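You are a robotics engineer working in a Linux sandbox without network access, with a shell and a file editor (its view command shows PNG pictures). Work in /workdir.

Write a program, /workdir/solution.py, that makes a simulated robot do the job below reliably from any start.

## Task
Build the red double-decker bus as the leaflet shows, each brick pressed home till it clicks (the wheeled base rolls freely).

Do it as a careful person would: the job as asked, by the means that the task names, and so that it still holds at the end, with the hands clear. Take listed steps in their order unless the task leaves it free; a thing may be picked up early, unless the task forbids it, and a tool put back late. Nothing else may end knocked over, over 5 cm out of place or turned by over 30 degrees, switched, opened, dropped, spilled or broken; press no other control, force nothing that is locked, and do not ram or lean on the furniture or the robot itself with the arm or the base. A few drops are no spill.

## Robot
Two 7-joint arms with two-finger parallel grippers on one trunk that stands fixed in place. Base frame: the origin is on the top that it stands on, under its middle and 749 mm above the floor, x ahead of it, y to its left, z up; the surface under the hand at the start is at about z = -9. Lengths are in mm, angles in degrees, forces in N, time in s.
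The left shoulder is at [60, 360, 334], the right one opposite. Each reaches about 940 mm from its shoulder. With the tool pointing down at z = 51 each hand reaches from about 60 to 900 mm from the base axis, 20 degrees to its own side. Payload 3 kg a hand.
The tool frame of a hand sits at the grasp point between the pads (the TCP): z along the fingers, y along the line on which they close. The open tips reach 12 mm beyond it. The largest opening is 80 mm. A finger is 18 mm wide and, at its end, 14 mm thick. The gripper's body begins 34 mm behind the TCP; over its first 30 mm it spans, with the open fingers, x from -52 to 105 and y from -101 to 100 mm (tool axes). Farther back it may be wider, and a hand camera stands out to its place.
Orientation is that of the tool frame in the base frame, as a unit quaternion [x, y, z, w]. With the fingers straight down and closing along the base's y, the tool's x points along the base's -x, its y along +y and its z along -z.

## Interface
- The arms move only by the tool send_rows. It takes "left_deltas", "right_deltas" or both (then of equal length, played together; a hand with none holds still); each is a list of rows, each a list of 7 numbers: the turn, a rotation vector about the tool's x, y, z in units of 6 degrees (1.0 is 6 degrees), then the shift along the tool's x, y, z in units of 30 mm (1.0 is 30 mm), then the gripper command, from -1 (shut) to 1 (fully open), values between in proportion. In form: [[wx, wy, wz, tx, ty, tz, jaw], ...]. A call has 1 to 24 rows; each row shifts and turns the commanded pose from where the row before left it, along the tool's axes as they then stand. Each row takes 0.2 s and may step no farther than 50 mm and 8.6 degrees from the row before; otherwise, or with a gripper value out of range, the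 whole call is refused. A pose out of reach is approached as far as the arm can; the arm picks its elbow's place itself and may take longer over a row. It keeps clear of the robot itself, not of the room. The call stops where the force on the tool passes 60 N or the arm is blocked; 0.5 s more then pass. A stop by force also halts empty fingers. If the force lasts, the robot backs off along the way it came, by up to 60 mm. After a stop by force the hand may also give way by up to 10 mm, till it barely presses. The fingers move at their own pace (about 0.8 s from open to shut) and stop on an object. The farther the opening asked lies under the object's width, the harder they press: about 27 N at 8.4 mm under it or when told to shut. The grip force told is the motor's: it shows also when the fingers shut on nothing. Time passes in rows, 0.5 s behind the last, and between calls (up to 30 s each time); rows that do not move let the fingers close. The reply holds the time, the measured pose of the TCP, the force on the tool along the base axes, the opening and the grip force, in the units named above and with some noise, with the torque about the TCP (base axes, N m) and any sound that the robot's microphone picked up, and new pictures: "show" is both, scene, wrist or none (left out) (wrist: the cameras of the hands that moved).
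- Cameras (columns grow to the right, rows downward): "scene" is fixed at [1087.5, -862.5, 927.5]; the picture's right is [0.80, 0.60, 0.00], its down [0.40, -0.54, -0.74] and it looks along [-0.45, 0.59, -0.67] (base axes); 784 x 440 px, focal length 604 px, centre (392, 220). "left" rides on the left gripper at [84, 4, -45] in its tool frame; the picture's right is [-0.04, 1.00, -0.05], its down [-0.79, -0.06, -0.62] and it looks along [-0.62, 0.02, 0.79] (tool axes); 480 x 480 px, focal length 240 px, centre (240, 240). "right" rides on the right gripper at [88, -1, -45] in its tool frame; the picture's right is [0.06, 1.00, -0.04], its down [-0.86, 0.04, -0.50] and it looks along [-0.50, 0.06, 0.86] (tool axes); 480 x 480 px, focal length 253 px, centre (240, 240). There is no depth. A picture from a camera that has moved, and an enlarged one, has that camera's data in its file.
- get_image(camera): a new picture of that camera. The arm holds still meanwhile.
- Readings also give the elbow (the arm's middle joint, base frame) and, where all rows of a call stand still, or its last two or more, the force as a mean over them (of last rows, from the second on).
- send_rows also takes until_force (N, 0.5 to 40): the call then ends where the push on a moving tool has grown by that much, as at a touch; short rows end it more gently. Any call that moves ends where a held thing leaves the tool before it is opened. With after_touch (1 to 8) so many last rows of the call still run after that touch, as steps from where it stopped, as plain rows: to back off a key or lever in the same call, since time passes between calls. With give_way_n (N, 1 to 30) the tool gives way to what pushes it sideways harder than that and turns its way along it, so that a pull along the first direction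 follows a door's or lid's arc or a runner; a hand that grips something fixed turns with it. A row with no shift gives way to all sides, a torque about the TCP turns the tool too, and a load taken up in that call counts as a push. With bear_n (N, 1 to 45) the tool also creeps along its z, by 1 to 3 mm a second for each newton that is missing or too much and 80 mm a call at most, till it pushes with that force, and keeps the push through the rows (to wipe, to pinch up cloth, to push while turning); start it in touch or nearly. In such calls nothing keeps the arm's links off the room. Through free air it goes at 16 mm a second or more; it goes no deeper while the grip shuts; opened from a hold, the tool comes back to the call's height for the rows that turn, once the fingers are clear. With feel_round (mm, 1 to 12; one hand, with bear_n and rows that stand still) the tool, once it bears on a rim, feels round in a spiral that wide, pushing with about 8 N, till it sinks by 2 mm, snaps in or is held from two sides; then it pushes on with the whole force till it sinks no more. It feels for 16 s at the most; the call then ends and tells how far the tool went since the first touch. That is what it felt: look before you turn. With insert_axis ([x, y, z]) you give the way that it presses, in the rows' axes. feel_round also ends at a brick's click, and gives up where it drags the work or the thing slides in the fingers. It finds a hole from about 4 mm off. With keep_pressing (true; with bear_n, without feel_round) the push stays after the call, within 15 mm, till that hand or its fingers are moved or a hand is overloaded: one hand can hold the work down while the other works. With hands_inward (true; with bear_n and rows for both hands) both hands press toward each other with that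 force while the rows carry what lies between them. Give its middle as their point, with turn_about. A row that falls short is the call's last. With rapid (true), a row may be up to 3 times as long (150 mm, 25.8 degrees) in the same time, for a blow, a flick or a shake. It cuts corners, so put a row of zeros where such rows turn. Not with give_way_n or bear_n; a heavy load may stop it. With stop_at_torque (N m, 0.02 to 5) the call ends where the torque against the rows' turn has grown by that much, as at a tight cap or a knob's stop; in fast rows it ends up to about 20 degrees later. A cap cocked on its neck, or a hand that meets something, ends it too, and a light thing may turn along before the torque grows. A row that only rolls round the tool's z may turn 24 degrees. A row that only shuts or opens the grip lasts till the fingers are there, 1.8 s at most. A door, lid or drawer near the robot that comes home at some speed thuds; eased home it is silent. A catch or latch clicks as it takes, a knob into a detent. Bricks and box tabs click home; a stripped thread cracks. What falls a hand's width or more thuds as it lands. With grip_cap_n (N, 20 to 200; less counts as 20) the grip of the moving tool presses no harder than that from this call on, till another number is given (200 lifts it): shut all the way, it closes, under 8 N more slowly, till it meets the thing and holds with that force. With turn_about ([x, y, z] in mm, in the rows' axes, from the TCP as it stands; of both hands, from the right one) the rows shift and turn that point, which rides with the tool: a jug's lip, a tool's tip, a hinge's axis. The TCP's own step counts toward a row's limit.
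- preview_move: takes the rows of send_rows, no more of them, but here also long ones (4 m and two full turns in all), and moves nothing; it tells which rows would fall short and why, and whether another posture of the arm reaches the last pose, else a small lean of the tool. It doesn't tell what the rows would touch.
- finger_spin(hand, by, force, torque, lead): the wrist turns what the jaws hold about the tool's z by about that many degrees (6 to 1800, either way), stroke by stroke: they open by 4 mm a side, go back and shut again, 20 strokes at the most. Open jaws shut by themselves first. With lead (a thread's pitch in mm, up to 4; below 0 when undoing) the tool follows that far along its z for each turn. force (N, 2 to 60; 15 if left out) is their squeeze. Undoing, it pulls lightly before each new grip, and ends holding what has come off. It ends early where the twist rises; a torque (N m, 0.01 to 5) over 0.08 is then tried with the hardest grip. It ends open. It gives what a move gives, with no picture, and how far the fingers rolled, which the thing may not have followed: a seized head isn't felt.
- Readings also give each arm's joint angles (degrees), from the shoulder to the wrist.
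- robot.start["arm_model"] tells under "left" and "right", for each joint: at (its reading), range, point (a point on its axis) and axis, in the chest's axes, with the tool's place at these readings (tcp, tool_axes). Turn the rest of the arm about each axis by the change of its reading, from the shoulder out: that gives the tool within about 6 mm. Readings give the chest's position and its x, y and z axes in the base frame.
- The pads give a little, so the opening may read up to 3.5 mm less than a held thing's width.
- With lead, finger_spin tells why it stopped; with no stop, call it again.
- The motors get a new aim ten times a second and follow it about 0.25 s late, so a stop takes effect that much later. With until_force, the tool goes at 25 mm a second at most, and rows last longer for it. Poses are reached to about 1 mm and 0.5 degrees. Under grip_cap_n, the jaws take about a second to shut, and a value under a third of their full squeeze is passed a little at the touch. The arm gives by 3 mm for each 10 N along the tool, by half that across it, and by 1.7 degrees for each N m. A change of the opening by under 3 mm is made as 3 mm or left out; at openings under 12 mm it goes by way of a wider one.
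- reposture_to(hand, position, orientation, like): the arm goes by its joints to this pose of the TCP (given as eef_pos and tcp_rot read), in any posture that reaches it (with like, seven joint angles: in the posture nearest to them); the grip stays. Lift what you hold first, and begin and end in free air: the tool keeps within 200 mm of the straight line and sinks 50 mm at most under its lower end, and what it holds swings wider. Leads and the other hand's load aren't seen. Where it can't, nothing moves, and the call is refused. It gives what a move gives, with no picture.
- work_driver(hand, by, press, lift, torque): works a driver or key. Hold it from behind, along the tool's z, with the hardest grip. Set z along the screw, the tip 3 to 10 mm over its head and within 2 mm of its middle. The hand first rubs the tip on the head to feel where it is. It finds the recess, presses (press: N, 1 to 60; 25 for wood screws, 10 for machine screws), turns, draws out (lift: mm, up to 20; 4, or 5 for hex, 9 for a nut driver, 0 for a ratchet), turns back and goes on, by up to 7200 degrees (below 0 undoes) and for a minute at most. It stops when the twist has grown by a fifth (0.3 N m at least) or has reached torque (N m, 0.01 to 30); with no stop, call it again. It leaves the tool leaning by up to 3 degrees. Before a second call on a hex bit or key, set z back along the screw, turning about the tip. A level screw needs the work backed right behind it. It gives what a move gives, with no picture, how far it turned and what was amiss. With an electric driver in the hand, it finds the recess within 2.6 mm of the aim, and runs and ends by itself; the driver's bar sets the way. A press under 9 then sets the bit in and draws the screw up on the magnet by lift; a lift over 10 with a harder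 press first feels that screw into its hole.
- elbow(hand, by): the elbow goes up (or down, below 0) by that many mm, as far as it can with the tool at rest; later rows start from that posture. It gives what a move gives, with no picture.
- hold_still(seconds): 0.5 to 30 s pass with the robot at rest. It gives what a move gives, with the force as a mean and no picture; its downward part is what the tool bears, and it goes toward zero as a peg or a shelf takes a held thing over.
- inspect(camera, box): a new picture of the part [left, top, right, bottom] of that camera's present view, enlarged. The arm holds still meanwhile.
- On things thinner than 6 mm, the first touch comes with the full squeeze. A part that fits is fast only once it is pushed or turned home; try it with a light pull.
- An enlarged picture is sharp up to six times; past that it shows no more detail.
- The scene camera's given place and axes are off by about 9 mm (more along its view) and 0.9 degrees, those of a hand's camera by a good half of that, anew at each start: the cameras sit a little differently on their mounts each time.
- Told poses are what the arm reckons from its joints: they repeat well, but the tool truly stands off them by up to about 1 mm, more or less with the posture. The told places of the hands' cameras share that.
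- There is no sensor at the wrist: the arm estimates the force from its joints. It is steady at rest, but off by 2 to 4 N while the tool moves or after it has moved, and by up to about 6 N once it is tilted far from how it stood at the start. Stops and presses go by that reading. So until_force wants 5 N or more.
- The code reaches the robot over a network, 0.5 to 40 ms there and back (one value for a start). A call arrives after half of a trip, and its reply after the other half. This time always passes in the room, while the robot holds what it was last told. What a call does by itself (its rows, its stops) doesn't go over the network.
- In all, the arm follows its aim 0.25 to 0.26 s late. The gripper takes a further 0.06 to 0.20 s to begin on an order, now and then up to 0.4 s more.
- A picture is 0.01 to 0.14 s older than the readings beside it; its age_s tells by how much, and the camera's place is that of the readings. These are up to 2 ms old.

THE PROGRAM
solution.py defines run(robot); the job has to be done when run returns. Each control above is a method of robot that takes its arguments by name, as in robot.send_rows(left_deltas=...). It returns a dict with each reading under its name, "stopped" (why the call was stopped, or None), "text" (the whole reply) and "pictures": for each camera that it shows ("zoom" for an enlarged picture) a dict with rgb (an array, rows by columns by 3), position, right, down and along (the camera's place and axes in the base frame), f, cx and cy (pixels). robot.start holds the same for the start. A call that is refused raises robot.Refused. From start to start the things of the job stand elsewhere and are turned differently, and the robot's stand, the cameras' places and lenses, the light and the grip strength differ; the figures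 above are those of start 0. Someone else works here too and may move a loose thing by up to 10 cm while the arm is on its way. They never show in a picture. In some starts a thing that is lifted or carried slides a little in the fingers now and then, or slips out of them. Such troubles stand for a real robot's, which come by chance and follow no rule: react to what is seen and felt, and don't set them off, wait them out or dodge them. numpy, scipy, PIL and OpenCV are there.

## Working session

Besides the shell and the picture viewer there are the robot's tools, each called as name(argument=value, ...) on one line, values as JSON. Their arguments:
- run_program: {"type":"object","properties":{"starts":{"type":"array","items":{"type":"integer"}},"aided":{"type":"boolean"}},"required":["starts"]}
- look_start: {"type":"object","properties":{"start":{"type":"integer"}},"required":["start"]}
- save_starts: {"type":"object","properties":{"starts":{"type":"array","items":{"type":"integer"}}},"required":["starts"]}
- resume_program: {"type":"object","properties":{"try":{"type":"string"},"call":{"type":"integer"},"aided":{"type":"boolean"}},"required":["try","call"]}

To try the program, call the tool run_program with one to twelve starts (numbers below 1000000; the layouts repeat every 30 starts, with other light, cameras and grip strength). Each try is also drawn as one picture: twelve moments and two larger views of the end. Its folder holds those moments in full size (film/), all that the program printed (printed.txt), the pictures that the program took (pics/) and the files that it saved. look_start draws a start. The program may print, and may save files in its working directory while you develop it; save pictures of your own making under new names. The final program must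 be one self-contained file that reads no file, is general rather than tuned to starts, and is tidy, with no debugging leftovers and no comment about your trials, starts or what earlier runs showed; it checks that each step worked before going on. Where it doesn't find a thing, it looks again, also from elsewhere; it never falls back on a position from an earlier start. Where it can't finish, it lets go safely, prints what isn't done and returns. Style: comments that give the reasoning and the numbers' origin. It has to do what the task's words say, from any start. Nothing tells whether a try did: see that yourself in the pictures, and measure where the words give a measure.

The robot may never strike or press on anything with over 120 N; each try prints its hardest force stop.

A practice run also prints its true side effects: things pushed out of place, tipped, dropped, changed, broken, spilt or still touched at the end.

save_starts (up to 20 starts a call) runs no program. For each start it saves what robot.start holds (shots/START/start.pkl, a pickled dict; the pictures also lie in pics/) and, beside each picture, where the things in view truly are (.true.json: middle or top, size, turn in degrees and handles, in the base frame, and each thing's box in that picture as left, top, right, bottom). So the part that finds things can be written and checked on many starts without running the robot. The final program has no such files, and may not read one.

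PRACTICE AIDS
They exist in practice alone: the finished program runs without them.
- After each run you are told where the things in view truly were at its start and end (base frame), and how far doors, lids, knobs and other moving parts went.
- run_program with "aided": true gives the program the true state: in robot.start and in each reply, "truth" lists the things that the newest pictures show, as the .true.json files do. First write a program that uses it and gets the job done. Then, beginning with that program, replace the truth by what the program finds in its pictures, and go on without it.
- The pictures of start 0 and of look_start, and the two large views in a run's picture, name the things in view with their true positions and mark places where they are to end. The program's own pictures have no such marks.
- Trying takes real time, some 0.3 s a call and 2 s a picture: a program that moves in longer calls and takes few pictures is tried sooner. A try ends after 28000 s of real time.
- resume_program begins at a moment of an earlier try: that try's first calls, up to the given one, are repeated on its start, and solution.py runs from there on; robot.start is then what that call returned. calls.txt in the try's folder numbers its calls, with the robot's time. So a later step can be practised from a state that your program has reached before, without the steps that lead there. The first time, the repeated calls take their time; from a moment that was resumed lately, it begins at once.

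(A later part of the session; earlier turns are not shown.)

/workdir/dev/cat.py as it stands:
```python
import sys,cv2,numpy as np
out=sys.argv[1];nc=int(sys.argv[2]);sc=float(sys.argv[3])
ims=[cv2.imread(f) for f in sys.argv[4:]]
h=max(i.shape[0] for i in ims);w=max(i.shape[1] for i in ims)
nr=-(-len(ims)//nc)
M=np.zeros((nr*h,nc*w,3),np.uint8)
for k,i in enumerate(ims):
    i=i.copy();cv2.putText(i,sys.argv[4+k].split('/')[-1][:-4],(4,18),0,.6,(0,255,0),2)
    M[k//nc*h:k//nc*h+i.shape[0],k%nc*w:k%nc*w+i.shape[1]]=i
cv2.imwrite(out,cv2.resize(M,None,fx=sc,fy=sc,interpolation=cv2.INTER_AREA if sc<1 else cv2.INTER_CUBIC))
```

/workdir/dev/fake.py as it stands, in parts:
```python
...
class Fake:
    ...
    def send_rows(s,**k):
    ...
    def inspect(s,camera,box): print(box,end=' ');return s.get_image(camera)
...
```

```bash
cd /workdir/runs/030_start840017; grep -n "" log.txt | cut -c1-170 | grep -v "press \|stage\|cal \|^[0-9]*:    [a-z]* [0-9]\|straighten\|:mat" | awk -F: '$1>438 && $1<660'
```

```text
439:   find_bus 0.72 [ 412.07 -198.42    0.37] 19.67 4.03 was [ 411.88 -198.89    0.25]
454:   hunt yellow 2x2 brick still missing 0 (array([ 470.08, -177.38,   37.24]), np.float64(4.379809278196885))
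455:   examine right black 2x10 base mark 0.74 change [-0.54 -0.56  0.93  0.29 -0.31 -0.24] z -3.9 tilt 4.33
456:   examine right black 2x10 base mark 0.75 change [-0.12  0.19 -0.4  -0.05  0.44  0.2 ] z -4.31 tilt 3.89
457:   marks 0.81 0.63
458:   CHECK False [ 0.4  -1.32  2.22 -0.06 -1.82 -1.05]
466:   examine right black 2x10 base mark 0.75 change [ 1.65  0.08 -0.44 -0.11 -2.28 -1.21] z -4.21 tilt 3.91
467:   marks 0.81 0.65
468:   CHECK False [ 0.6  -1.93  3.27  0.1  -2.01 -1.12]
469:MOVE yellow 2x2 brick [ 469.14 -178.63   37.35] 895.9
470:   examine right yellow 2x2 brick mark 0.97 change [ 0.31  0.42 -0.18 -0.12  0.03 -0.12] z 32.03 tilt 3.82
471:   hover right yaw 0 lean 3.82 open 40.6 cost -7.25 mark 0.91 [ 0.55  0.34 -0.31  0.14 -0.57  0.03]
472:   shut short -0.44 z 50.74 err [-0.12 -0.2  -0.24] 30.7 65.6 [-0.7  2.   0.2] 911.8
473:   free? 0.81 [ 2.08  0.09  6.78  0.23 -2.45 -0.98]
474:SETBACK 3 the yellow 2x2 brick sticks to the bus where it doesn't belong
477:   find_bus 0.31 [ 735.67 -431.78   -1.03] -62.32 9.07 was [ 409.2  -199.48    0.02]
478:SETBACK 3 the bus isn't to be seen
480:   find_bus 0.82 [ 549.52 -387.22    7.2 ] 61.89 1.73 was [ 409.2  -199.48    0.02]
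496:   find_bus 0.76 [ 549.87 -388.51    5.88] 61.85 0.38 was [ 549.52 -387.22    7.2 ]
511:   hunt yellow 2x2 brick still missing 0 (array([ 577.98, -332.14,   38.97]), np.float64(0.8817333406988183))
512:   examine right black 2x10 base mark 0.74 change [-0.9   0.68 -0.47 -0.23  0.26  0.02] z 0.24 tilt 0.27
513:   marks 0.84 0.72
514:   CHECK False [-0.13 -0.16 -0.08  0.05 -0.43 -0.42]
527:   examine right black 2x10 base mark 0.75 change [-0.35  0.18 -0.1  -0.02  0.18 -0.03] z 0.37 tilt 0.33
528:   marks 0.84 0.73
529:   CHECK False [-0.21 -0.15 -0.17  0.04  0.2  -0.43]
543:   examine right black 2x10 base mark 0.75 change [ 0.13 -0.46 -0.34  0.02  0.15 -0.12] z 0.2 tilt 0.32
544:   marks 0.84 0.73
545:   CHECK False [-0.14 -0.1  -0.03 -0.07  0.12 -0.34]
546:MOVE BUS [ 548.94 -388.88    5.42] [ 433.58 -175.88    5.16] 104.12
547:   examine right black 2x10 base mark 0.82 change [-0.01  0.46  0.02  0.2  -0.09 -0.09] z 0.29 tilt 0.25
548:   hover right yaw 0 lean 0.0 open 40.6 cost -7.25 mark 0.8 [-0.15  0.11  0.1  -0.03 -0.23  0.02]
549:   shut short -0.04 z 34.56 err [ 0.03 -0.05  0.06] 31.7 66.3 [-0.8  0.9  1.7] 1077.5
550:   load mark 0.65 [-0.21  0.09  0.17  0.12 -0.01 -0.19] sd [0.03 0.04 0.03 0.13 0.03 0.04]
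551:      stopped 1085.0 stopped in row 8 (right hand): the force on the tool changed by as much as was asked; the commanded pose now l [ 433.6 -175.3   40. ] [-1.4  1.3 
552:   put black 2x10 base [ 433.56 -175.5     5.44] 104.1 tipped 0.0 lean 0.39 short 1.06 [-0.8  1.1 -0.1] [  7.   19.1  14.5 150.3 -23.2  12.4 -60.8]
554:   examine right black 2x10 base mark 0.76 change [ 0.05 -0.25  0.18  0.18  0.   -0.1 ] z -0.11 tilt 0.18
555:ADD 4 black 2x2 brick [ 454.94 -465.49    5.44] 1093.5 cpu 639.91
557:   examine right black 2x2 brick mark 0.87 change [ 0.67 -0.7  -0.82 -0.17 -0.04 -0.31] z -0.82 tilt 0.18
558:   hover right yaw 0 lean 0.0 open 40.6 cost -7.25 mark 0.94 [-0.22 -0.11  0.66  0.02 -0.22  0.23]
559:   shut short -0.02 z 19.08 err [-0.05 -0.01  0.08] 30.7 66.0 [-1.2  1.8 -0.4] 1104.8
560:   load mark 0.89 [-0.84  0.06 -0.07  0.08 -0.17  0.11] sd [0.14 0.03 0.07 0.13 0.11 0.16]
561:   bus mark 0.83 [ 0.3  -0.64  1.11 -0.2   0.03  0.02] sd [0.04 0.03 0.13 0.18 0.12 0.05] [ 44.   4. -25. 155.   6.  21.  89.]
573:   pressed 0 0 click False False [-0.13  0.14 -3.85  0.11 -0.11 -0.04] [-1.5  3.   0.4]
574:   free? 0.82 [-1.13 -0.23 -0.26 -0.23  0.24 -0.15]
575:   examine right black 2x10 base mark 0.75 change [-0.97  0.33 -0.34 -0.3  -0.1  -0.17] z 0.66 tilt 0.32
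576:   load mark 0.9 [ 0.    0.    0.   -0.01 -0.01 -0.1 ] sd [0.14 0.03 0.07 0.14 0.11 0.16]
577:   bus mark 0.82 [-0.11 -0.67  0.26  0.3   0.08 -0.01] sd [0.04 0.03 0.13 0.18 0.12 0.05] [ 34.   4. -17. 155.   4.  21.  90.]
584:      heard click 1141.0
586:   pressed 0 0 click True True [-0.07 -0.31 -0.05  0.08  0.18  0.05] [-1.1  3.3  1.3]
588:   examine right black 2x10 base mark 0.74 change [ 0.5   0.87 -0.07 -0.29 -0.15  0.34] z 0.86 tilt 0.33
589:   marks 0.81 0.72
590:   CHECK True [-0.66 -0.62 -0.7  -0.1  -0.03 -0.13]
591:ADD 5 blue 2x4 brick [569.58 -81.06   4.62] 1148.0 cpu 643.59
592:   examine right blue 2x4 brick mark 0.94 change [-1.69  0.42  0.41  0.16 -0.24 -0.11] z 0.41 tilt 0.28
593:   hover right yaw 0 lean 0.0 open 40.6 cost -7.25 mark 0.95 [ 0.03 -0.06  0.39  0.12 -0.29  0.  ]
594:   shut short -0.43 z 18.77 err [-0.22  0.21 -0.23] 30.7 66.1 [-0.3  2.8  0.4] 1157.3
595:   load mark 0.87 [-0.47  0.08  0.13  0.    0.1  -0.09] sd [0.12 0.02 0.06 0.11 0.07 0.07]
596:   bus mark 0.84 [ 0.05 -0.06 -0.27  0.36  0.21 -0.12] sd [0.06 0.09 0.16 0.19 0.16 0.08] [ 41.   4. -16. 154.   4.  21.  96.]
608:      heard click 1173.5
610:   pressed 0 0 click True True [-0.8  -0.42 -0.49 -0.07  0.   -0.15] [-1.2  2.4  1.2]
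611:   examine right black 2x10 base mark 0.77 change [-0.27  0.26  0.04 -0.34 -0.21  0.15] z 0.36 tilt 0.38
612:   marks 0.85 0.73
613:   CHECK True [-0.04  0.22  0.17  0.09 -0.   -0.06]
614:ADD 6 blue 2x4 brick [ 627.42 -407.92    5.03] 1179.4 cpu 646.42
616:   examine right blue 2x4 brick mark 0.95 change [ 1.69 -0.27  0.02 -0.19  0.25 -0.1 ] z 0.02 tilt 0.31
617:   hover right yaw 180 lean 0.0 open 40.6 cost -7.25 mark 0.96 [ 0.27  0.04  0.1  -0.12  0.29 -0.01]
618:   shut short -0.35 z 18.65 err [-0.14  0.1  -0.35] 30.7 66.2 [-1.3  0.3  1.3] 1191.1
619:   load mark 0.85 [ 0.11 -0.08  0.43 -0.04 -0.08 -0.03] sd [0.12 0.02 0.06 0.11 0.06 0.07]
620:   bus mark 0.86 [-0.25  0.72 -0.14  0.29 -0.02 -0.12] sd [0.04 0.03 0.1  0.16 0.12 0.07] [ -1.   7.  32. 151. -10.  23. -65.]
630:      heard click 1206.1
632:   pressed 0 0 click True True [-0.04  0.45 -0.24  0.03 -0.07  0.13] [-1.3  2.6  1.1]
634:   examine right black 2x10 base mark 0.77 change [ 0.53 -0.59  0.03 -0.4  -0.07 -0.16] z 0.22 tilt 0.41
635:   marks 0.77 0.78
636:   CHECK True [ 0.43 -0.2  -0.39  0.07 -0.38  0.16]
637:ADD 7 white 2x3 plate [ 702.53 -200.29    5.05] 1213.4 cpu 649.59
638:   examine right white 2x3 plate mark 0.96 change [ 2.6   0.33  0.23 -0.09  0.25  0.08] z 0.23 tilt 0.26
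639:   hover right yaw 180 lean 0.0 open 40.6 cost -7.25 mark 0.99 [ 0.21  0.01 -0.19 -0.16  0.21  0.01]
640:   shut short -1.78 z 12.22 err [ 0.06 -0.42 -1.48] 30.4 66.2 [0.  1.6 3.6] 1225.5
641:   load mark 0.88 [-0.33 -0.05  0.39  0.11  0.12 -0.25] sd [0.15 0.03 0.08 0.12 0.09 0.09]
642:   bus mark 0.86 [ 0.04 -0.14  0.01  0.32  0.31 -0.05] sd [0.04 0.03 0.11 0.17 0.13 0.05] [ 38.   1. -20. 155.   2.  23.  93.]
654:      heard click 1241.4
656:   pressed 0 0 click True True [-0.3   0.62 -0.36 -0.07 -0.02  0.2 ] [-0.3  0.9  0.5]
658:   examine right black 2x10 base mark 0.78 change [-0.03 -0.18 -0.2  -0.34 -0.29 -0.36] z -0.09 tilt 0.38
659:   marks 0.85 0.76
```

```bash
cd /workdir; cat > solution.py <<'EOF'
import numpy as np, cv2
def run(robot):
    def say(t, r):
        print(t, r['time'], r['right_eef_pos'], r['right_wrist_force'], r['right_opening'], r['right_grasp_force'], r.get('heard'), r['stopped'])
    def pic():
        robot.inspect(camera='right', box=[140, 240, 340, 440])
    say('start', robot.start); pic()
    j = lambda o: 2*o/80-1
    r = robot.send_rows(right_deltas=[[0]*6+[j(39.7)]]*2); say('open', r); pic()
    r = robot.send_rows(right_deltas=[[0]*5+[-0.2, j(39.7)], [0]*6+[j(39.7)]]); say('lift', r); pic()
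    r = robot.send_rows(right_deltas=[[0]*5+[-0.4, j(39.7)], [0]*6+[j(39.7)]]); say('lift', r); pic()
    r = robot.send_rows(right_deltas=[[0]*5+[0.3, j(39.7)]]*2+ [[0]*6+[j(39.7)]]); say('down', r); pic()
    r = robot.send_rows(right_deltas=[[0]*6+[j(70)]]*2); say('wide', r); pic()
EOF
```

```text
(no output)
```

resume_program(try="030_start840017", call=168)

```text
start 840017: the program ran to its end; ended at 293 s after 11 calls; force stops 0; side effects: the hand isn't clear of bus; picture: runs/031_start840017/film.png
truly, at the start (base frame, mm): black wheeled base middle [442.0, -170.0, 23.0], turned -57.0 degrees; red two-by-four brick middle [628.0, -555.0, 17.0], turned 125.0 degrees; red two-by-four brick middle [644.0, -321.0, 17.0], turned -179.0 degrees; yellow two-by-two brick middle [564.0, -250.0, 17.0], turned 168.0 degrees; black two-by-two brick middle [456.0, -466.0, 17.0], turned -22.0 degrees; light blue two-by-four brick middle [630.0, -9.0, 17.0], turned 106.0 degrees; light blue two-by-four brick middle [498.0, -570.0, 17.0], turned 156.0 degrees; white two-by-three building plate middle [745.0, -342.0, 11.0], turned 22.0 degrees; white two-by-four building plate middle [732.0, -424.0, 11.0], turned 117.0 degrees; white two-by-three building plate middle [700.0, -201.0, 11.0], turned -17.0 degrees; red two-by-four brick middle [420.0, -22.0, 17.0], turned 117.0 degrees; red two-by-four brick middle [403.0, 44.0, 17.0], turned 26.0 degrees; black two-by-two brick middle [512.0, -298.0, 17.0], turned 47.0 degrees; light blue two-by-four brick middle [626.0, -394.0, 17.0], turned 175.0 degrees; red two-by-two brick middle [750.0, -521.0, 17.0], turned 167.0 degrees; light blue two-by-four brick middle [568.0, -82.0, 17.0],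 turned 1.0 degrees
truly, at the end (base frame, mm): black wheeled base middle [455.0, -173.0, 23.0], turned -90.0 degrees; red two-by-four brick middle [628.0, -555.0, 17.0], turned 125.0 degrees; red two-by-four brick middle [644.0, -321.0, 17.0], turned -179.0 degrees; yellow two-by-two brick middle [456.0, -109.0, 49.0], turned 90.0 degrees; black two-by-two brick middle [456.0, -466.0, 17.0], turned -22.0 degrees; light blue two-by-four brick middle [630.0, -9.0, 17.0], turned 106.0 degrees; light blue two-by-four brick middle [498.0, -570.0, 17.0], turned 156.0 degrees; white two-by-three building plate middle [745.0, -342.0, 11.0], turned 22.0 degrees; white two-by-four building plate middle [732.0, -424.0, 11.0], turned 117.0 degrees; white two-by-three building plate middle [700.0, -201.0, 11.0], turned -17.0 degrees; red two-by-four brick middle [454.0, -221.0, 49.0], turned 90.0 degrees; red two-by-four brick middle [455.0, -157.0, 49.0], turned 90.0 degrees; black two-by-two brick middle [631.0, -464.0, 17.0], turned 29.0 degrees; light blue two-by-four brick middle [626.0, -394.0, 17.0], turned 175.0 degrees; red two-by-two brick middle [750.0, -521.0, 17.0], turned 167.0 degrees; light blue two-by-four brick middle [568.0, -82.0, 17.0], turned 1.0 degrees
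start 287.3 [451.9, -109.2, 56.2] [1.6, 1.6, 1.2] 30.4 66.0 None None
open 288.5 [452.0, -109.2, 56.6] [2.2, 1.5, 1.8] 39.4 0.1 pop None
lift 289.4 [452.1, -108.9, 61.7] [1.0, 1.1, -1.9] 39.4 0.0 None None
lift 290.6 [451.5, -109.0, 74.4] [0.6, 1.0, -1.4] 39.4 0.0 None None
down 291.7 [451.7, -108.7, 56.7] [-1.0, 1.7, 2.0] 39.4 0.0 None None
wide 293.1 [451.6, -108.7, 56.7] [-0.1, 1.5, 0.3] 70.4 0.1 None None
```

```bash
cd /workdir/dev; python cat.py o.png 3 0.9 $(ls ../runs/031_start840017/pics/*.png | tail -6)
```

```text
(no output)
```

View /workdir/dev/o.png

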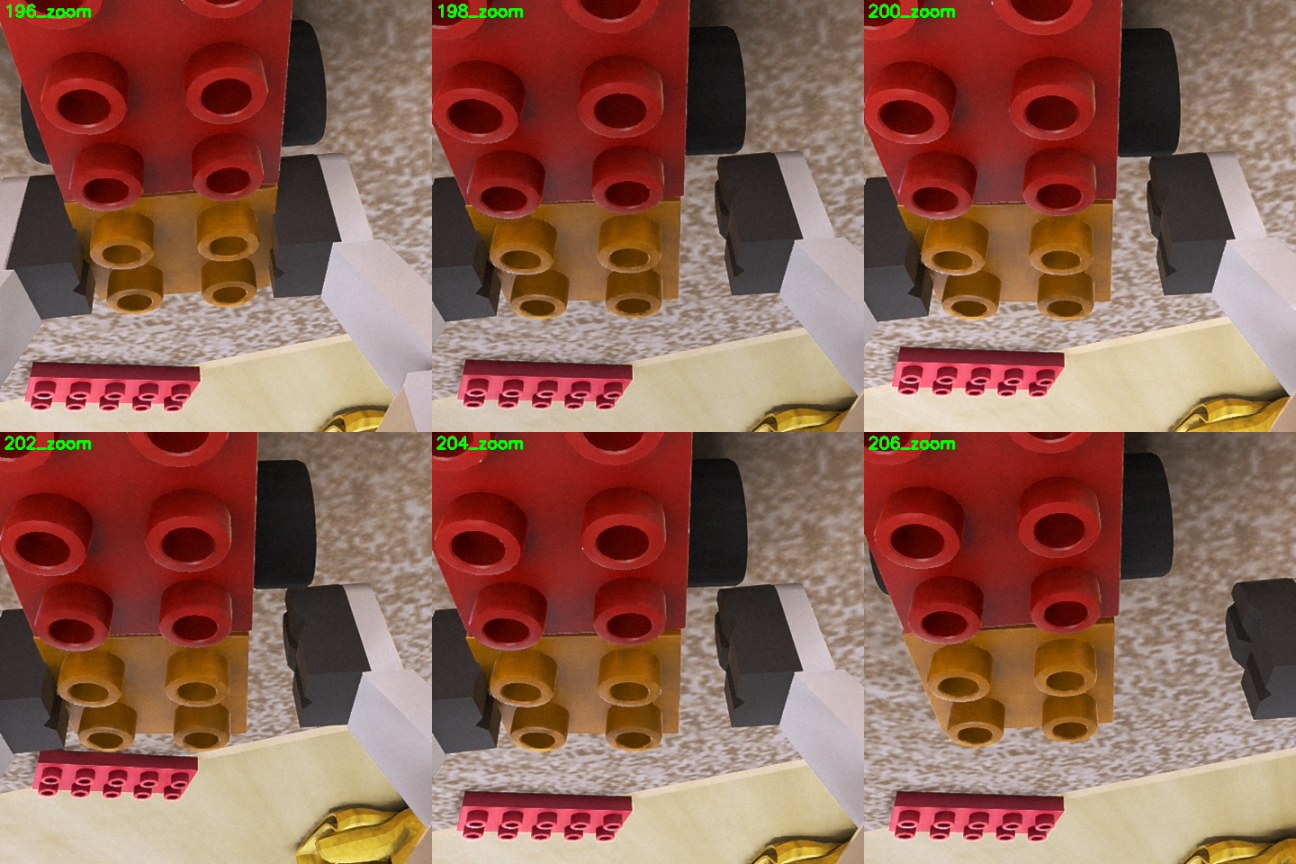

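```bash
cd /workdir; cat > solution.py <<'EOF'
import numpy as np, cv2
def run(robot):
    def say(t, r):
        print(t, r['time'], r['right_eef_pos'], r['right_wrist_force'], r['right_opening'], r['right_grasp_force'], r.get('heard'), r['stopped'])
    def pic():
        robot.inspect(camera='right', box=[140, 240, 340, 440])
    say('start', robot.start)
    j = lambda o: 2*o/80-1
    r = robot.send_rows(right_deltas=[[0]*6+[j(80)]]*2); say('open', r); pic()
    for cap in (200, 200, 200, 200, 200, 200, 40, 40, 40, 40, 40):
        r = robot.send_rows(right_deltas=[[0]*6+[j(40.6)]]*2)
        r = robot.send_rows(right_deltas=[[0]*6+[j(0)]]*2, grip_cap_n=cap); say('shut', r)
        r = robot.send_rows(right_deltas=[[0]*5+[0.2, -1], [0]*5+[-0.2, -1], [0]*6+[-1]]); say('press', r)
        r = robot.send_rows(right_deltas=[[0]*6+[j(39.7)]]*2); say('open', r); pic()
        r = robot.send_rows(right_deltas=[[0]*6+[j(80)]]*2)
EOF
```

```text
(no output)
```

resume_program(try="030_start840017", call=168)

```text
start 840017: the program ran to its end; ended at 362 s after 68 calls; force stops 0; side effects: none; picture: runs/032_start840017/film.png
truly, at the start (base frame, mm): black wheeled base middle [442.0, -170.0, 23.0], turned -57.0 degrees; red two-by-four brick middle [628.0, -555.0, 17.0], turned 125.0 degrees; red two-by-four brick middle [644.0, -321.0, 17.0], turned -179.0 degrees; yellow two-by-two brick middle [564.0, -250.0, 17.0], turned 168.0 degrees; black two-by-two brick middle [456.0, -466.0, 17.0], turned -22.0 degrees; light blue two-by-four brick middle [630.0, -9.0, 17.0], turned 106.0 degrees; light blue two-by-four brick middle [498.0, -570.0, 17.0], turned 156.0 degrees; white two-by-three building plate middle [745.0, -342.0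, 11.0], turned 22.0 degrees; white two-by-four building plate middle [732.0, -424.0, 11.0], turned 117.0 degrees; white two-by-three building plate middle [700.0, -201.0, 11.0], turned -17.0 degrees; red two-by-four brick middle [420.0, -22.0, 17.0], turned 117.0 degrees; red two-by-four brick middle [403.0, 44.0, 17.0], turned 26.0 degrees; black two-by-two brick middle [512.0, -298.0, 17.0], turned 47.0 degrees; light blue two-by-four brick middle [626.0, -394.0, 17.0], turned 175.0 degrees; red two-by-two brick middle [750.0, -521.0, 17.0], turned 167.0 degrees; light blue two-by-four brick middle [568.0, -82.0, 17.0], turned 1.0 degrees
truly, at the end (base frame, mm): black wheeled base middle [462.0, -176.0, 23.0], turned -81.0 degrees; red two-by-four brick middle [628.0, -555.0, 17.0], turned 125.0 degrees; red two-by-four brick middle [644.0, -321.0, 17.0], turned -179.0 degrees; yellow two-by-two brick middle [452.0, -112.0, 50.0], turned 99.0 degrees; black two-by-two brick middle [456.0, -466.0, 17.0], turned -22.0 degrees; light blue two-by-four brick middle [630.0, -9.0, 17.0], turned 106.0 degrees; light blue two-by-four brick middle [498.0, -570.0, 17.0], turned 156.0 degrees; white two-by-three building plate middle [745.0, -342.0, 11.0], turned 22.0 degrees; white two-by-four building plate middle [732.0, -424.0, 11.0], turned 117.0 degrees; white two-by-three building plate middle [700.0, -201.0, 11.0], turned -17.0 degrees; red two-by-four brick middle [470.0, -223.0, 49.0], turned 99.0 degrees; red two-by-four brick middle [459.0, -160.0, 49.0], turned 99.0 degrees; black two-by-two brick middle [631.0, -464.0, 17.0], turned 29.0 degrees; light blue two-by-four brick middle [626.0, -394.0, 17.0], turned 175.0 degrees; red two-by-two brick middle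 [750.0, -521.0, 17.0], turned 167.0 degrees; light blue two-by-four brick middle [568.0, -82.0, 17.0], turned 1.0 degrees
start 287.3 [451.9, -109.2, 56.2] [1.6, 1.6, 1.2] 30.4 66.0 None None
open 288.9 [452.2, -108.9, 55.8] [2.4, 1.6, 0.8] 79.4 0.1 pop None
shut 291.6 [452.2, -108.9, 55.9] [2.2, 1.7, 1.2] 32.3 65.9 None None
press 292.7 [451.6, -108.9, 55.9] [2.4, 0.6, 1.3] 32.3 66.5 None None
open 293.8 [451.6, -108.9, 55.9] [1.6, 1.1, 0.1] 39.0 0.2 None None
shut 297.6 [451.6, -108.9, 55.9] [1.2, 1.2, 0.2] 32.6 65.9 None None
press 298.8 [452.2, -108.9, 55.9] [0.2, 1.6, 0.2] 32.6 65.9 None None
open 299.9 [452.2, -108.9, 55.8] [0.3, 1.5, 0.7] 39.4 0.0 None None
shut 303.7 [452.2, -108.9, 56.5] [-0.2, 1.8, 1.6] 32.6 65.6 None None
press 304.8 [451.6, -109.1, 56.5] [-0.1, 1.4, 0.6] 32.6 66.2 None None
open 306.0 [451.6, -109.1, 56.4] [-0.1, 1.4, 0.2] 39.7 0.0 None None
shut 310.0 [451.5, -109.0, 56.3] [-0.5, 1.5, 0.4] 32.6 66.2 None None
press 311.1 [452.4, -108.7, 56.4] [-1.0, 1.3, 0.8] 32.6 65.7 None None
open 312.2 [452.4, -108.8, 56.3] [-0.6, 0.7, -0.2] 39.7 0.0 None None
shut 316.1 [452.3, -108.7, 56.2] [-0.9, 0.7, 0.2] 33.0 66.3 None None
press 317.2 [451.9, -109.2, 56.2] [-0.7, -0.1, 0.5] 33.0 65.9 None None
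open 318.3 [452.0, -109.3, 56.1] [-1.1, 0.2, 0.2] 40.0 0.1 None None
shut 322.3 [452.0, -109.3, 56.1] [-1.1, 0.2, 0.3] 33.3 65.9 None None
press 323.5 [451.9, -108.9, 55.9] [-0.7, 0.2, 0.7] 33.0 65.6 None None
open 324.8 [451.8, -108.9, 56.1] [-0.7, 0.8, 0.3] 40.0 0.0 None None
shut 328.8 [451.8, -108.9, 56.0] [-0.5, 0.7, 0.2] 34.6 36.8 None None
press 330.5 [452.0, -109.4, 56.1] [-0.6, 0.8, 1.6] 33.9 38.4 None None
open 332.0 [452.0, -109.4, 56.1] [-0.6, 0.6, 1.8] 39.7 0.1 None None
shut 337.2 [451.9, -109.3, 56.1] [-0.4, 0.6, 2.1] 33.6 36.4 None None
press 338.3 [451.5, -109.1, 55.9] [-0.5, 0.8, 2.5] 33.6 35.3 None None
open 339.5 [451.5, -109.1, 55.8] [0.4, 0.9, 0.7] 39.7 0.0 None None
shut 344.5 [451.6, -109.1, 55.8] [0.4, 1.5, 0.8] 33.6 36.9 None None
press 345.6 [451.7, -109.5, 55.9] [-1.1, 1.0, 2.5] 33.6 36.9 None None
open 346.8 [451.7, -109.4, 56.1] [0.3, 1.4, 0.7] 39.7 0.0 None None
shut 351.6 [451.7, -109.4, 56.0] [0.1, 1.4, 1.0] 33.6 37.5 None None
press 352.7 [451.7, -108.6, 56.1] [0.1, 1.1, 1.3] 33.6 37.6 None None
open 353.8 [451.8, -108.7, 56.0] [0.4, 1.4, 0.4] 39.7 0.1 None None
shut 358.6 [452.1, -109.1, 57.1] [-0.5, 1.2, 2.4] 34.6 39.0 None None
press 359.8 [451.9, -109.0, 56.8] [0.2, 1.8, 0.1] 34.2 37.8 None None
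open 360.7 [451.9, -109.0, 56.8] [0.4, 1.8, -0.4] 39.4 0.1 None None
```

```bash
cd /workdir/dev; python cat.py o.png 6 0.5 $(ls ../runs/032_start840017/pics/*.png | tail -12)
```

```text
(no output)
```

View /workdir/dev/o.png

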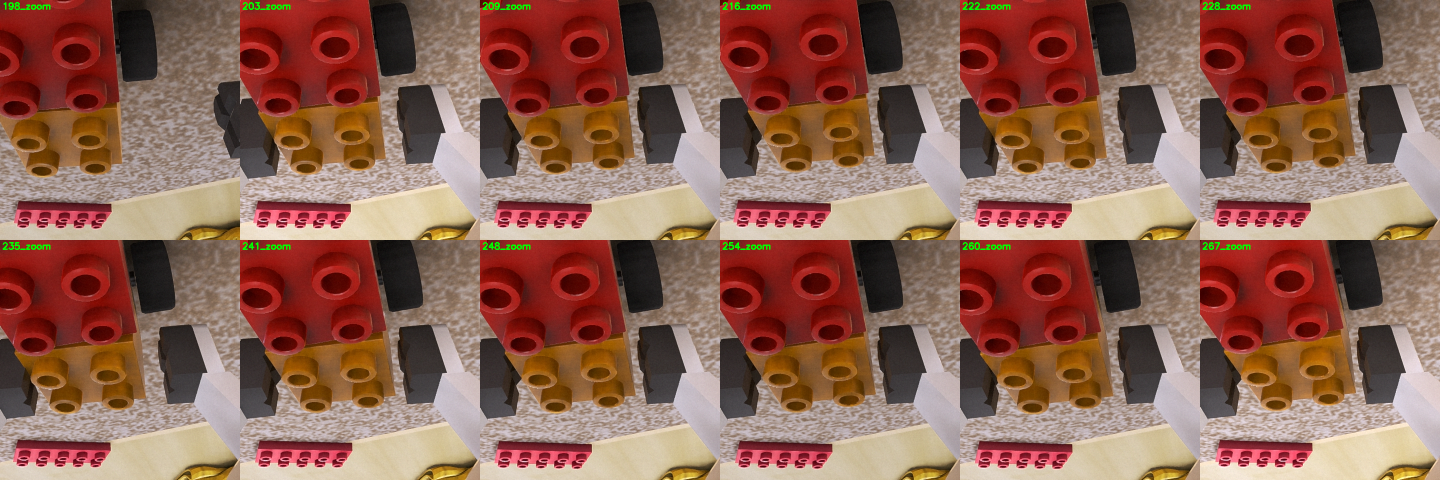

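```bash
cd /workdir/runs; cat 0[123][0-9]_start*/log.txt 2>/dev/null | grep "heard" | sed 's/ *heard //; s/ [0-9.]*$//' | sort | uniq -c; for d in 029_start* 030_start*; do echo -n "$(grep -c 'heard.*click' $d/log.txt) "; done; echo; for d in 021_start21 021_start22 021_start10; do echo == $d; grep -n -B4 -A3 "heard.*pop" $d/log.txt | cut -c1-170; done; cat 02[89]_start*/log.txt 030_start*/log.txt | grep "shut short" | sed 's/.*\] \([0-9.]*\) \([0-9.]*\) \[.*/\1 \2/' | awk '{b=int($2/8)*8; s[b]+=$1; n[b]++} END{for(b in s) print b, s[b]/n[b], n[b]}' | sort -n
```

```text
   1211 click
      4 click, click
      1 click, click, pop
      1 click, thud
      4 pop
     13 thud
17 17 17 17 17 17 17 17 17 17 17 17 17 17 17 17 17 17 17 17 17 17 18 17 
== 021_start21
426-   CHECK False [-0.07  0.15  0.51 -0.23  0.32 -0.03]
427-ADD 17 red 2x5 plate [719.48 105.85   6.89] 796.3 cpu 109.04
428-   examine left red 2x5 plate mark 0.87 change [-0.46  1.26 -0.06  0.18  0.07 -0.13] z -0.06 tilt 0.19
429-   hover left yaw 180 lean 0.0 open 40.6 cost -7.25 mark 0.91 [-0.27  0.22 -0.03  0.01  0.08  0.  ]
430:      heard pop 807.0
431-   shut short -0.74 z 13.16 err [-0.33  0.42 -0.54] 30.9 25.0 [-2.2  0.4  5. ] 808.4
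432-   load mark 0.88 [ 0.12  0.33  0.08 -0.22  0.02 -0.15] sd [0.12 0.02 0.07 0.11 0.06 0.05]
433-   bus mark 0.85 [-0.07  0.17 -0.49 -0.08 -0.07 -0.03] sd [0.15 0.24 0.3  0.12 0.11 0.2 ] [ 27.   8.  13. 135.  -2.  36. -51.]
434-     stage [-0.15 -0.65 -5.11 -0.4   0.01  0.19]
435-     stage [-0.35 -0.64 -5.51  0.09  0.16 -0.29]
436-     stage [ 0.19  0.24 -5.72  0.09  0.16 -0.29]
437-     press [ 0.1 -0.4  0. ] h 5.72 F [-1.7  0.   4.6] lead [-0.1  0.4 -2.4] [-0.22 -0.2   0.2 ]
438:      heard pop 818.8
439-     press [0.1 0.  0. ] h 5.72 F [-0.8 -0.5 10.5] lead [-0.93  0.79 -4.8 ] [ 0.01 -0.17  0.2 ]
440-     press [ 0.  -0.3 -0.1] h 5.62 F [-0.3 -0.4 14.3] lead [-1.55  1.5  -7.1 ] [ 0.01 -0.2   0.21]
441-     press [ 0.  -0.3 -0.2] h 5.52 F [ 0.2 -0.1 18.3] lead [-2.14  2.16 -9.4 ] [-0.11 -0.21  0.19]
== 021_start22
245-     press [ 0.3 -0.3 -2.2] h 3.32 F [ 1.3  0.2 10.9] lead [-1.96 -1.12 -5.  ] [ 0.08 -0.23 -0.13]
246-     press [-0.1 -1.  -2.6] h 2.92 F [ 4.   0.5 15.8] lead [-2.14 -0.68 -7.  ] [ 0.02  0.   -0.11]
247-     press [ 0.   0.5 -2.6] h 2.92 F [ 1.  -0.2 18.5] lead [-2.18 -1.85 -9.4 ] [ 0.05 -0.06 -0.14]
248-     press [ 0.  -0.2 -3. ] h 2.52 F [ 0.7 -0.4 20.5] lead [ -2.55  -2.09 -11.4 ] [ 0.05 -0.09 -0.18]
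249:      heard click, click, pop 472.5
250-     press [ 0.  -0.6 -6.1] h -0.58 F [ 2.5  0.1 20.3] lead [ -2.96  -2.11 -10.7 ] [ 0.06 -0.33 -0.02]
251-      heard click 473.8
252-   pressed 0 0 click True [ 1.11 -0.3   0.38  0.29 -0.27 -0.07] [-1.8 -0.3  0.6]
== 021_start10
457-   shut short -1.3 z 12.5 err [ 0.32 -0.13 -1.2 ] 30.6 48.6 [ 1.7 -0.5  1.3] 806.2
458-   load mark 0.84 [ 0.39  0.34 -0.06 -0.17  0.12 -0.15] sd [0.13 0.02 0.08 0.11 0.07 0.05]
459-   bus mark 0.89 [ 0.23  0.76 -0.15  0.14  0.12  0.09] sd [0.04 0.05 0.11 0.18 0.15 0.06] [  17.   11.   21.  134.   -6.   36. -121.]
460-     stage [ 0.64 -0.04 -4.83 -0.13  0.06  0.09]
461:      heard pop 814.6
462-     press [ 0.2 -0.2 -0.7] h 4.14 F [-0.2  0.4  3.8] lead [-0.2  0.2 -1.7] [0.04 0.18 0.11]
463-     press [-0.3 -0.3 -1.5] h 3.34 F [-0.1  0.6  7.5] lead [-0.45  0.95 -3.3 ] [-0.01  0.21  0.21]
464-      heard click 816.0
16 32.9595 116
24 31.6441 136
32 32.8156 32
40 32.265 180
48 31.8639 133
56 32.3828 87
64 30.9427 82
```

```bash
cd /workdir/dev; cp -r src src_bak31; cat src/e_table.py; sed -n 240,256p src/f_job.py
```

```text
# ---------------------------------------------------------------- planning
LOOSE_HEIGHT = BRICK + STUD_HEIGHT
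SOLE_GAP = 1.2         # between the fingertips and the ground when they grip a plate
FINGER_PLAY = 4.5      # between each open finger and the part
STEEPEST_LEAN = 72.0   # of the tool from straight down; beyond it the forearm comes near the table


class Grip(NamedTuple):
    pose: np.ndarray   # of the tool
    yaw: float         # 0 or 180: across the thing's width; 90 or 270: by its ends
    span: float        # the thing's size between the fingers
    opening: float
    cost: float


def levelled(pose, level):
    return frame([*pose[:2, 3], level], turn(0, 0, heading(pose[:, 0])))


def resting(thing):
    """The thing as a box that stands on whichever face is lowest: the pose of that face, and its size."""
    pose, low, high = thing.body()
    quarters = ((0, 0, 0), (90, 0, 0), (-90, 0, 0), (0, 90, 0), (0, -90, 0), (180, 0, 0))
    axes = max((turn(*quarter) for quarter in quarters), key=lambda axes: pose[2, :3] @ axes[:, 2])
    size = abs((high - low) @ axes)
    return pose @ frame((low + high) / 2, axes) @ frame(-size[2] / 2 * UP), size


def release(hand, load):
    """How to let go of the load: its pose relative to the one in which it is to lie, and how bad that is.

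    The hand's bulk may keep it from laying a part flat. The part is then set on an edge and
    topples the rest of the way: onto its underside if that can be had, or else onto its side."""
    hinge, tilts = np.round(load.pose[1, :3]), np.arange(-130, 131, 2)
    extent = WIDTH if hinge[0] else load.kind.length
    axes = Rotation.from_rotvec(tilts[:, None] * hinge, degrees=True).as_matrix()
    bulk = [box.grown(6) for box in hand.body()] + fingers(WIDTH)
    sole = (load.at(frame()).hull().corners() @ axes[:, 2].T).min(axis=0)
    lowest = (place(inverse(load.pose), np.vstack([box.corners() for box in bulk])) @ axes[:, 2].T).min(axis=0)
    fall = np.maximum(0, sole - lowest)
    poised = np.degrees(np.arctan2(extent, load.kind.height + 2))
    costs = abs(tilts) + 1.5 * fall + 100 * np.digitize(abs(tilts) + 6, [poised, 180 - poised])
    costs[-axes[:, 2] @ load.pose[2, :3] < np.cos(np.radians(STEEPEST_LEAN))] = np.inf
    best = costs.argmin()
    edge = np.sign(tilts[best]) * extent / 2 * np.cross(hinge, UP)
    return frame([*(edge - axes[best] @ edge)[:2], fall[best] - sole[best]], axes[best]), costs[best]


class Table:
    """What is known to be where, and the room that this leaves the hands."""

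    def __init__(self, hands, mat):
        self.hands, self.mat = hands, mat
        self.board = self.bus = self.carried = None
        self.parts = []

    @property
    def level(self):
        return self.mat.pose[2, 3]

    def ground(self, points):
        return self.level - MAT_THICKNESS * (inset(self.mat, points) < -1)

    def bed_of(self, thing):
        """The height of the mat or the table if the thing lies flat on it, else None."""
        for level in (self.level, self.level - MAT_THICKNESS):
            if tilt_of(thing.pose) < 4 and abs(thing.foot[2] - level) < MAT_THICKNESS / 2:
                return level
        return None

    def shift_heights(self, rise):
        """Heights as an arm reckons them differ by a millimetre or two between arms and places."""
        self.mat.pose[2, 3] += rise
        for thing in [self.bus, *self.parts]:
            thing.pose = raised(thing.pose, rise)

    def boxes(self, *left_out):
        return [box for thing in [self.bus, *self.parts] if thing not in (None, self.carried, *left_out)
                for box in thing.boxes()]

    def room_at_board(self, hand, poses):
        if self.board is None:
            return np.full(len(poses), np.inf)
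        return np.minimum(clearance(poses, hand.body() + fingers(hand.opening), [self.board]),
                          clearance(hand.wrists(poses), [WRIST], [self.board]) + 15)

    def admits(self, hand, poses, opening, obstacles, spare=0.0):
        """For each tool pose: can the hand be there, with spare mm more than the least margins?"""
        free = hand.reaches(poses, spare)
        poses = poses[free]
        lowest = np.vstack([box.corners() for box in hand.body()]) @ poses[:, 2, :3].T + poses[:, 2, 3]
        free[free] = ((clearance(poses, fingers(opening), obstacles) > 1 + spare / 2)
                      & (clearance(poses, hand.body(), obstacles) > 4 + spare)
                      & (hand.wrists(poses)[:, 2, 3] > self.level + 110)
                      & (self.room_at_board(hand, poses) > 8 + spare) & (lowest.min(axis=0) > self.level + 4))
        return free

    def grips(self, thing, plain):
        """Ways to take the thing, best first. Plain ones are upright and across its width, as building needs."""
        if plain and self.bed_of(thing) is None:
            return []
        kind, (sole, size) = thing.kind, resting(thing)
        askew, tumbled = tilt_of(sole) > 4, sole[:3, 2] @ thing.pose[:3, 2] < 0.5
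        tilt = unit(np.cross(UP, sole[:3, 2])) * tilt_of(sole)
        top = size[2] - STUD_HEIGHT * (not tumbled)
        # The fingers reach down as far as leaves the gripper's body above the bus, and on a
        # loose part stay above its underside, so that they never bear on the layer below.
        # A tumbled part is taken by its top, which leaves the hand the most room to lean.
        tips = top - 9 if tumbled else {DECK: max(DECK - 10, top - 35), BRICK: 6.5, PLATE: SOLE_GAP}[kind.height]
        if sole[2, 3] > self.level + LOOSE_HEIGHT:
            tips = max(tips, 3)   # clear of the studs that it lies on
        found = []
        for yaw, offset, lean, slant, play in product(
                (0, 180) if plain and kind.studs > 2 else (0, 90, 180, 270),
                (0, -6, 6) if plain else (0, -6, 6, -12, 12, -20, 20, -28, 28),
                (0,) if plain else (0, 15, -15, 25, -22, 38),
                (0,) if plain else (0, 0.5, -0.5, 1, -1), (FINGER_PLAY, 2.5)):
            span, extent = size[:2] if yaw % 180 else size[1::-1]
            pose = sole @ frame(axes=turn(0, 0, yaw)) @ pointing_down([offset, 0, tips], 0, lean)
            across = pose[:3, 1]
            if span + 2 * play > FULL_OPENING or abs(offset) > extent / 2 - 3 or abs(across @ thing.pose[:3, 2]) > 0.5:
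                continue
            # The hand needn't be square to the thing, as the closing pads turn it by a few degrees.
            swing = (slant - 1) / 2 * tilt if askew else 13 * slant * np.cross(across, UP)
            pose = frame(pose[:3, 3], turn(*swing) @ pose[:3, :3]) @ frame(-TIP * UP)
            soles = place(pose, [[x, side * (span / 2 + y), TIP] for x in (-9, 0, 9)
                                 for side in (-1, 1) for y in (0, play, 7 + play, 14 + play)])
            pose = raised(pose, max(0, (self.ground(soles) + SOLE_GAP - soles[:, 2]).max()))
            pads = place(inverse(sole) @ pose, [[[x, side * span / 2, TIP] for x in (-3, 3)] for side in (-1, 1)])
            purchase = min(5, top - pads[..., 2].min(axis=1).max())
            skew = np.degrees(np.arccos(min(1, across @ pose[:3, 1])))
            if purchase > 2 and skew < 15:
                cost = abs(offset) / 8 + abs(lean) / 8 + skew / 4 - purchase - play / 2
                if askew or tumbled:
                    cost += release(self.hands[0], thing.at(inverse(pose) @ thing.pose))[1] / 4
                found.append(Grip(pose, yaw, span, span + 2 * play, cost))
        return sorted(found, key=lambda grip: grip.cost)

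    def takes(self, thing, plain, hands, obstacles=None, spare=0.0):
        """The (hand, grip) pairs for which there is room, best first."""
        grips = self.grips(thing, plain)
        obstacles = [box for box in (self.boxes(thing) if obstacles is None else obstacles)
                     if inset(box, thing.foot) > -170]
        found = []
        for hand, opening in product(hands, {grip.opening for grip in grips}):
            alike = [grip for grip in grips if grip.opening == opening]
            poses = np.array([grip.pose for grip in alike])
            effort = abs(hand.roll(poses)) / 200 + np.linalg.norm(thing.foot - hand.shoulder) / 100
            found += [(grip.cost + extra, hand, grip) for grip, extra, free
                      in zip(alike, effort, self.admits(hand, poses, opening, obstacles, spare)) if free]
        return [entry[1:] for entry in sorted(found, key=lambda entry: entry[0])]

    def spots(self, step, yaws):
        """Level poses all over the mat."""
        top = Box(self.mat.pose, self.mat.low * [1, 1, 0], self.mat.high)
        turns = [turn(0, 0, heading(self.mat.pose[:, 0]) + yaw) for yaw in yaws]
        return np.array([frame(point, axes) for point in top.grid(step) for axes in turns])

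    def margin_on_mat(self, shape, poses):
        corners = Thing(shape, frame()).hull().corners()
        return inset(self.mat, corners @ poses[:, :3, :3].transpose(0, 2, 1) + poses[:, None, :3, 3]).min(axis=1)

    def suit_building(self, poses, spare):
        """For each pose of the bus: is it on the mat, clear of the leaflet and in easy reach of both hands?"""
        # The room that a hand takes up over either end of the bus, its camera included.
        hands_room = Box(frame(), np.array([-185, -104, DECK + 45]), np.array([185, 104, 300]))
        fine = (self.margin_on_mat(BUS, poses) > 4 + spare) & (clearance(poses, [hands_room], [self.board]) > spare)
        for hand, end in product(self.hands, (-64, 64)):
            distance = np.linalg.norm((poses @ [end, 0, 0, 1])[:, :2] - hand.shoulder[:2], axis=1)
            fine &= (distance > 310 + spare) & (distance < 745 - spare)
        return fine

    def best_site(self, stuck):
        """Where the bus is to stand so that the fewest things must be moved, and none of the stuck ones."""
        poses = np.concatenate([[self.bus.pose], self.spots(18, range(0, 180, 15))])
        fine = self.suit_building(poses, 22)
        fine[0] = self.suit_building(poses[:1], 14)[0] and tilt_of(self.bus.pose) < 3
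        poses = poses[fine]
        distance = np.linalg.norm(poses[:, :3, 3] - self.bus.foot, axis=1)
        # Each part in the way costs 1, and moving the bus a little more.
        cost = 1.2 * (distance > 0) + distance / 1000
        finished = [box.grown([8, 0, 0]) for box in Thing(BUS, frame()).boxes()]
        for part in self.parts:
            hemmed = np.ones(len(poses), bool)
            takes = self.takes(part, part not in stuck, self.hands, self.boxes(part, self.bus))
            best_by_yaw = {grip.yaw: (hand, grip) for hand, grip in reversed(takes)}
            for hand, grip in best_by_yaw.values():
                taken = [box._replace(pose=grip.pose @ box.pose) for box in hand.body() + fingers(grip.opening)]
                hemmed &= clearance(poses, finished, taken) < 9
            gap = clearance(poses, finished, part.boxes())
            cost += (hemmed & (gap < 110) | (gap < 8)) * (10 if part in stuck else 1)
        if not len(poses):
            raise Setback("there is no place on the mat where the bus can be built")
        return poses[cost.argmin()]

    def spot_for(self, hand, obstacles):
        """The nearest pose in which the held part can be put down and later be taken for building."""
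        part, opening = hand.load.at(frame()), hand.reading("opening") + 2 * FINGER_PLAY
        poses = self.spots(15, range(0, 360, 15))
        distance = np.linalg.norm(poses[:, :2, 3] - hand.pose[:2, 3], axis=1)
        tools = poses @ release(hand, hand.load)[0] @ inverse(hand.load.pose)
        cost = distance + abs(hand.roll(tools) - hand.roll(hand.pose[None])) / 3
        for spare in (14, 6):
            free = self.margin_on_mat(part.shape, poses) > spare
            free[free] = clearance(poses[free], part.boxes(), obstacles) > 12 + spare
            free[free] = self.admits(hand, tools[free], opening, self.boxes(), 3)
            plain = [poses[free] @ pointing_down((TIP + SOLE_GAP) * UP, yaw) for yaw in (0, 180)]
            free[free] = np.any([self.admits(taker, each, WIDTH + 2 * FINGER_PLAY, obstacles, spare)
                                 for taker, each in product(self.hands, plain)], axis=0)
            if free.any():
                return poses[free][cost[free].argmin()]
        raise Setback(f"there is no free place for the {part.kind}")

    def route(self, hand, goal):
        """Poses from here to the goal: as straight as the arm's reach allows, and as high as each spot needs."""
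        ends = np.array([hand.pose, goal])
        (start, way), axes = (ends[0, :3, 3], ends[1, :3, 3] - ends[0, :3, 3]), ends[0, :3, :3]
        # The wrist turns the way round that keeps the last joint within its range.
        sweep = np.diff(hand.roll(ends) + heading((ends[:, :3, 3] - hand.shoulder).T))[0]
        lean = turn_vector((turn(0, 0, sweep) @ axes).T @ goal[:3, :3])
        count = int(max(np.linalg.norm(way[:2]) / 30, np.linalg.norm([sweep, *lean]) / 8)) + 2
        poses = np.array([frame(start + share * way, turn(0, 0, share * sweep) @ axes @ turn(*share * lean))
                          for share in np.linspace(0, 1, count)])
        moving = hand.body() + fingers(max(hand.opening, hand.reading("opening")))
        if hand.load:
            moving += hand.load.boxes()
            poses[:, 2, 3] = ends[:, 2, 3].min()   # what is carried low can't fall far
        wrists = hand.wrists(poses)[:, :3, 3] - hand.shoulder
        outward = (np.maximum(0, FOLDED - np.linalg.norm(wrists[:, :2], axis=1))
                   - np.maximum(0, np.linalg.norm(wrists, axis=1) - STRETCHED))
        poses[1:-1, :2, 3] += (unit(wrists[:, :2]) * outward[:, None])[1:-1]
        carpet = Box(frame(), np.array([0, -2000, -500]), np.array([2000, 2000, self.level + LOOSE_HEIGHT]))
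        obstacles = [carpet] + [box for box in self.boxes() if box.corners()[:, 2].max() > carpet.high[2] + 2]
        tight = np.ones(count, bool)
        while tight.any():
            tight[tight] = np.min([clearance(poses[tight], moving, obstacles),
                                   clearance(hand.wrists(poses[tight]), [WRIST], obstacles),
                                   self.room_at_board(hand, poses[tight]) - 10], axis=0) < 8
            poses[tight, 2, 3] += 6
        heights = np.pad(poses[:, 2, 3], 1, "edge")
        poses[:, 2, 3] = np.max([heights[:-2], heights[1:-1], heights[2:]], axis=0)
        return [*poses, goal]
        for hand in self.hands:
            hand.mount, hand.calibrated = hand.told_mount, False

    def dump(self):  #DEV
        self.dumps = getattr(self, 'dumps', 0) + 1  #DEV
        raw = lambda t: ([(tuple(b.kind), b.x, b.z) for b in t.shape], t.pose)  #DEV
        pickle.dump(dict(mat=tuple(self.table.mat), board=tuple(self.table.board), bus=self.table.bus and raw(self.table.bus), parts=[raw(t) for t in self.table.parts], mounts=[h.mount for h in self.hands], views=[[(cv2.imencode('.png', v.rgb)[1], v.camera, v.f, v.centre, [tuple(b) for b in v.blockers]) for v in map(s[0].corrected, s[1:])] for s in self.shots]), open(f'survey{self.dumps}.pkl', 'wb'))  #DEV

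    # ------------------------------------------------------------ handling
    def pick(self, thing, plain):
        """Takes the thing up and returns the hand that holds it; None if a close look changes the plan."""
        table = self.table
        hand, grip = table.takes(thing, plain, self.hands)[0]
        view = self.examine(hand, thing, heading(-grip.pose[:, 0]))
        if thing is not table.bus and tilt_of(thing.pose) < 45:
            actual = identify(view, thing)
            if actual is not thing:
```

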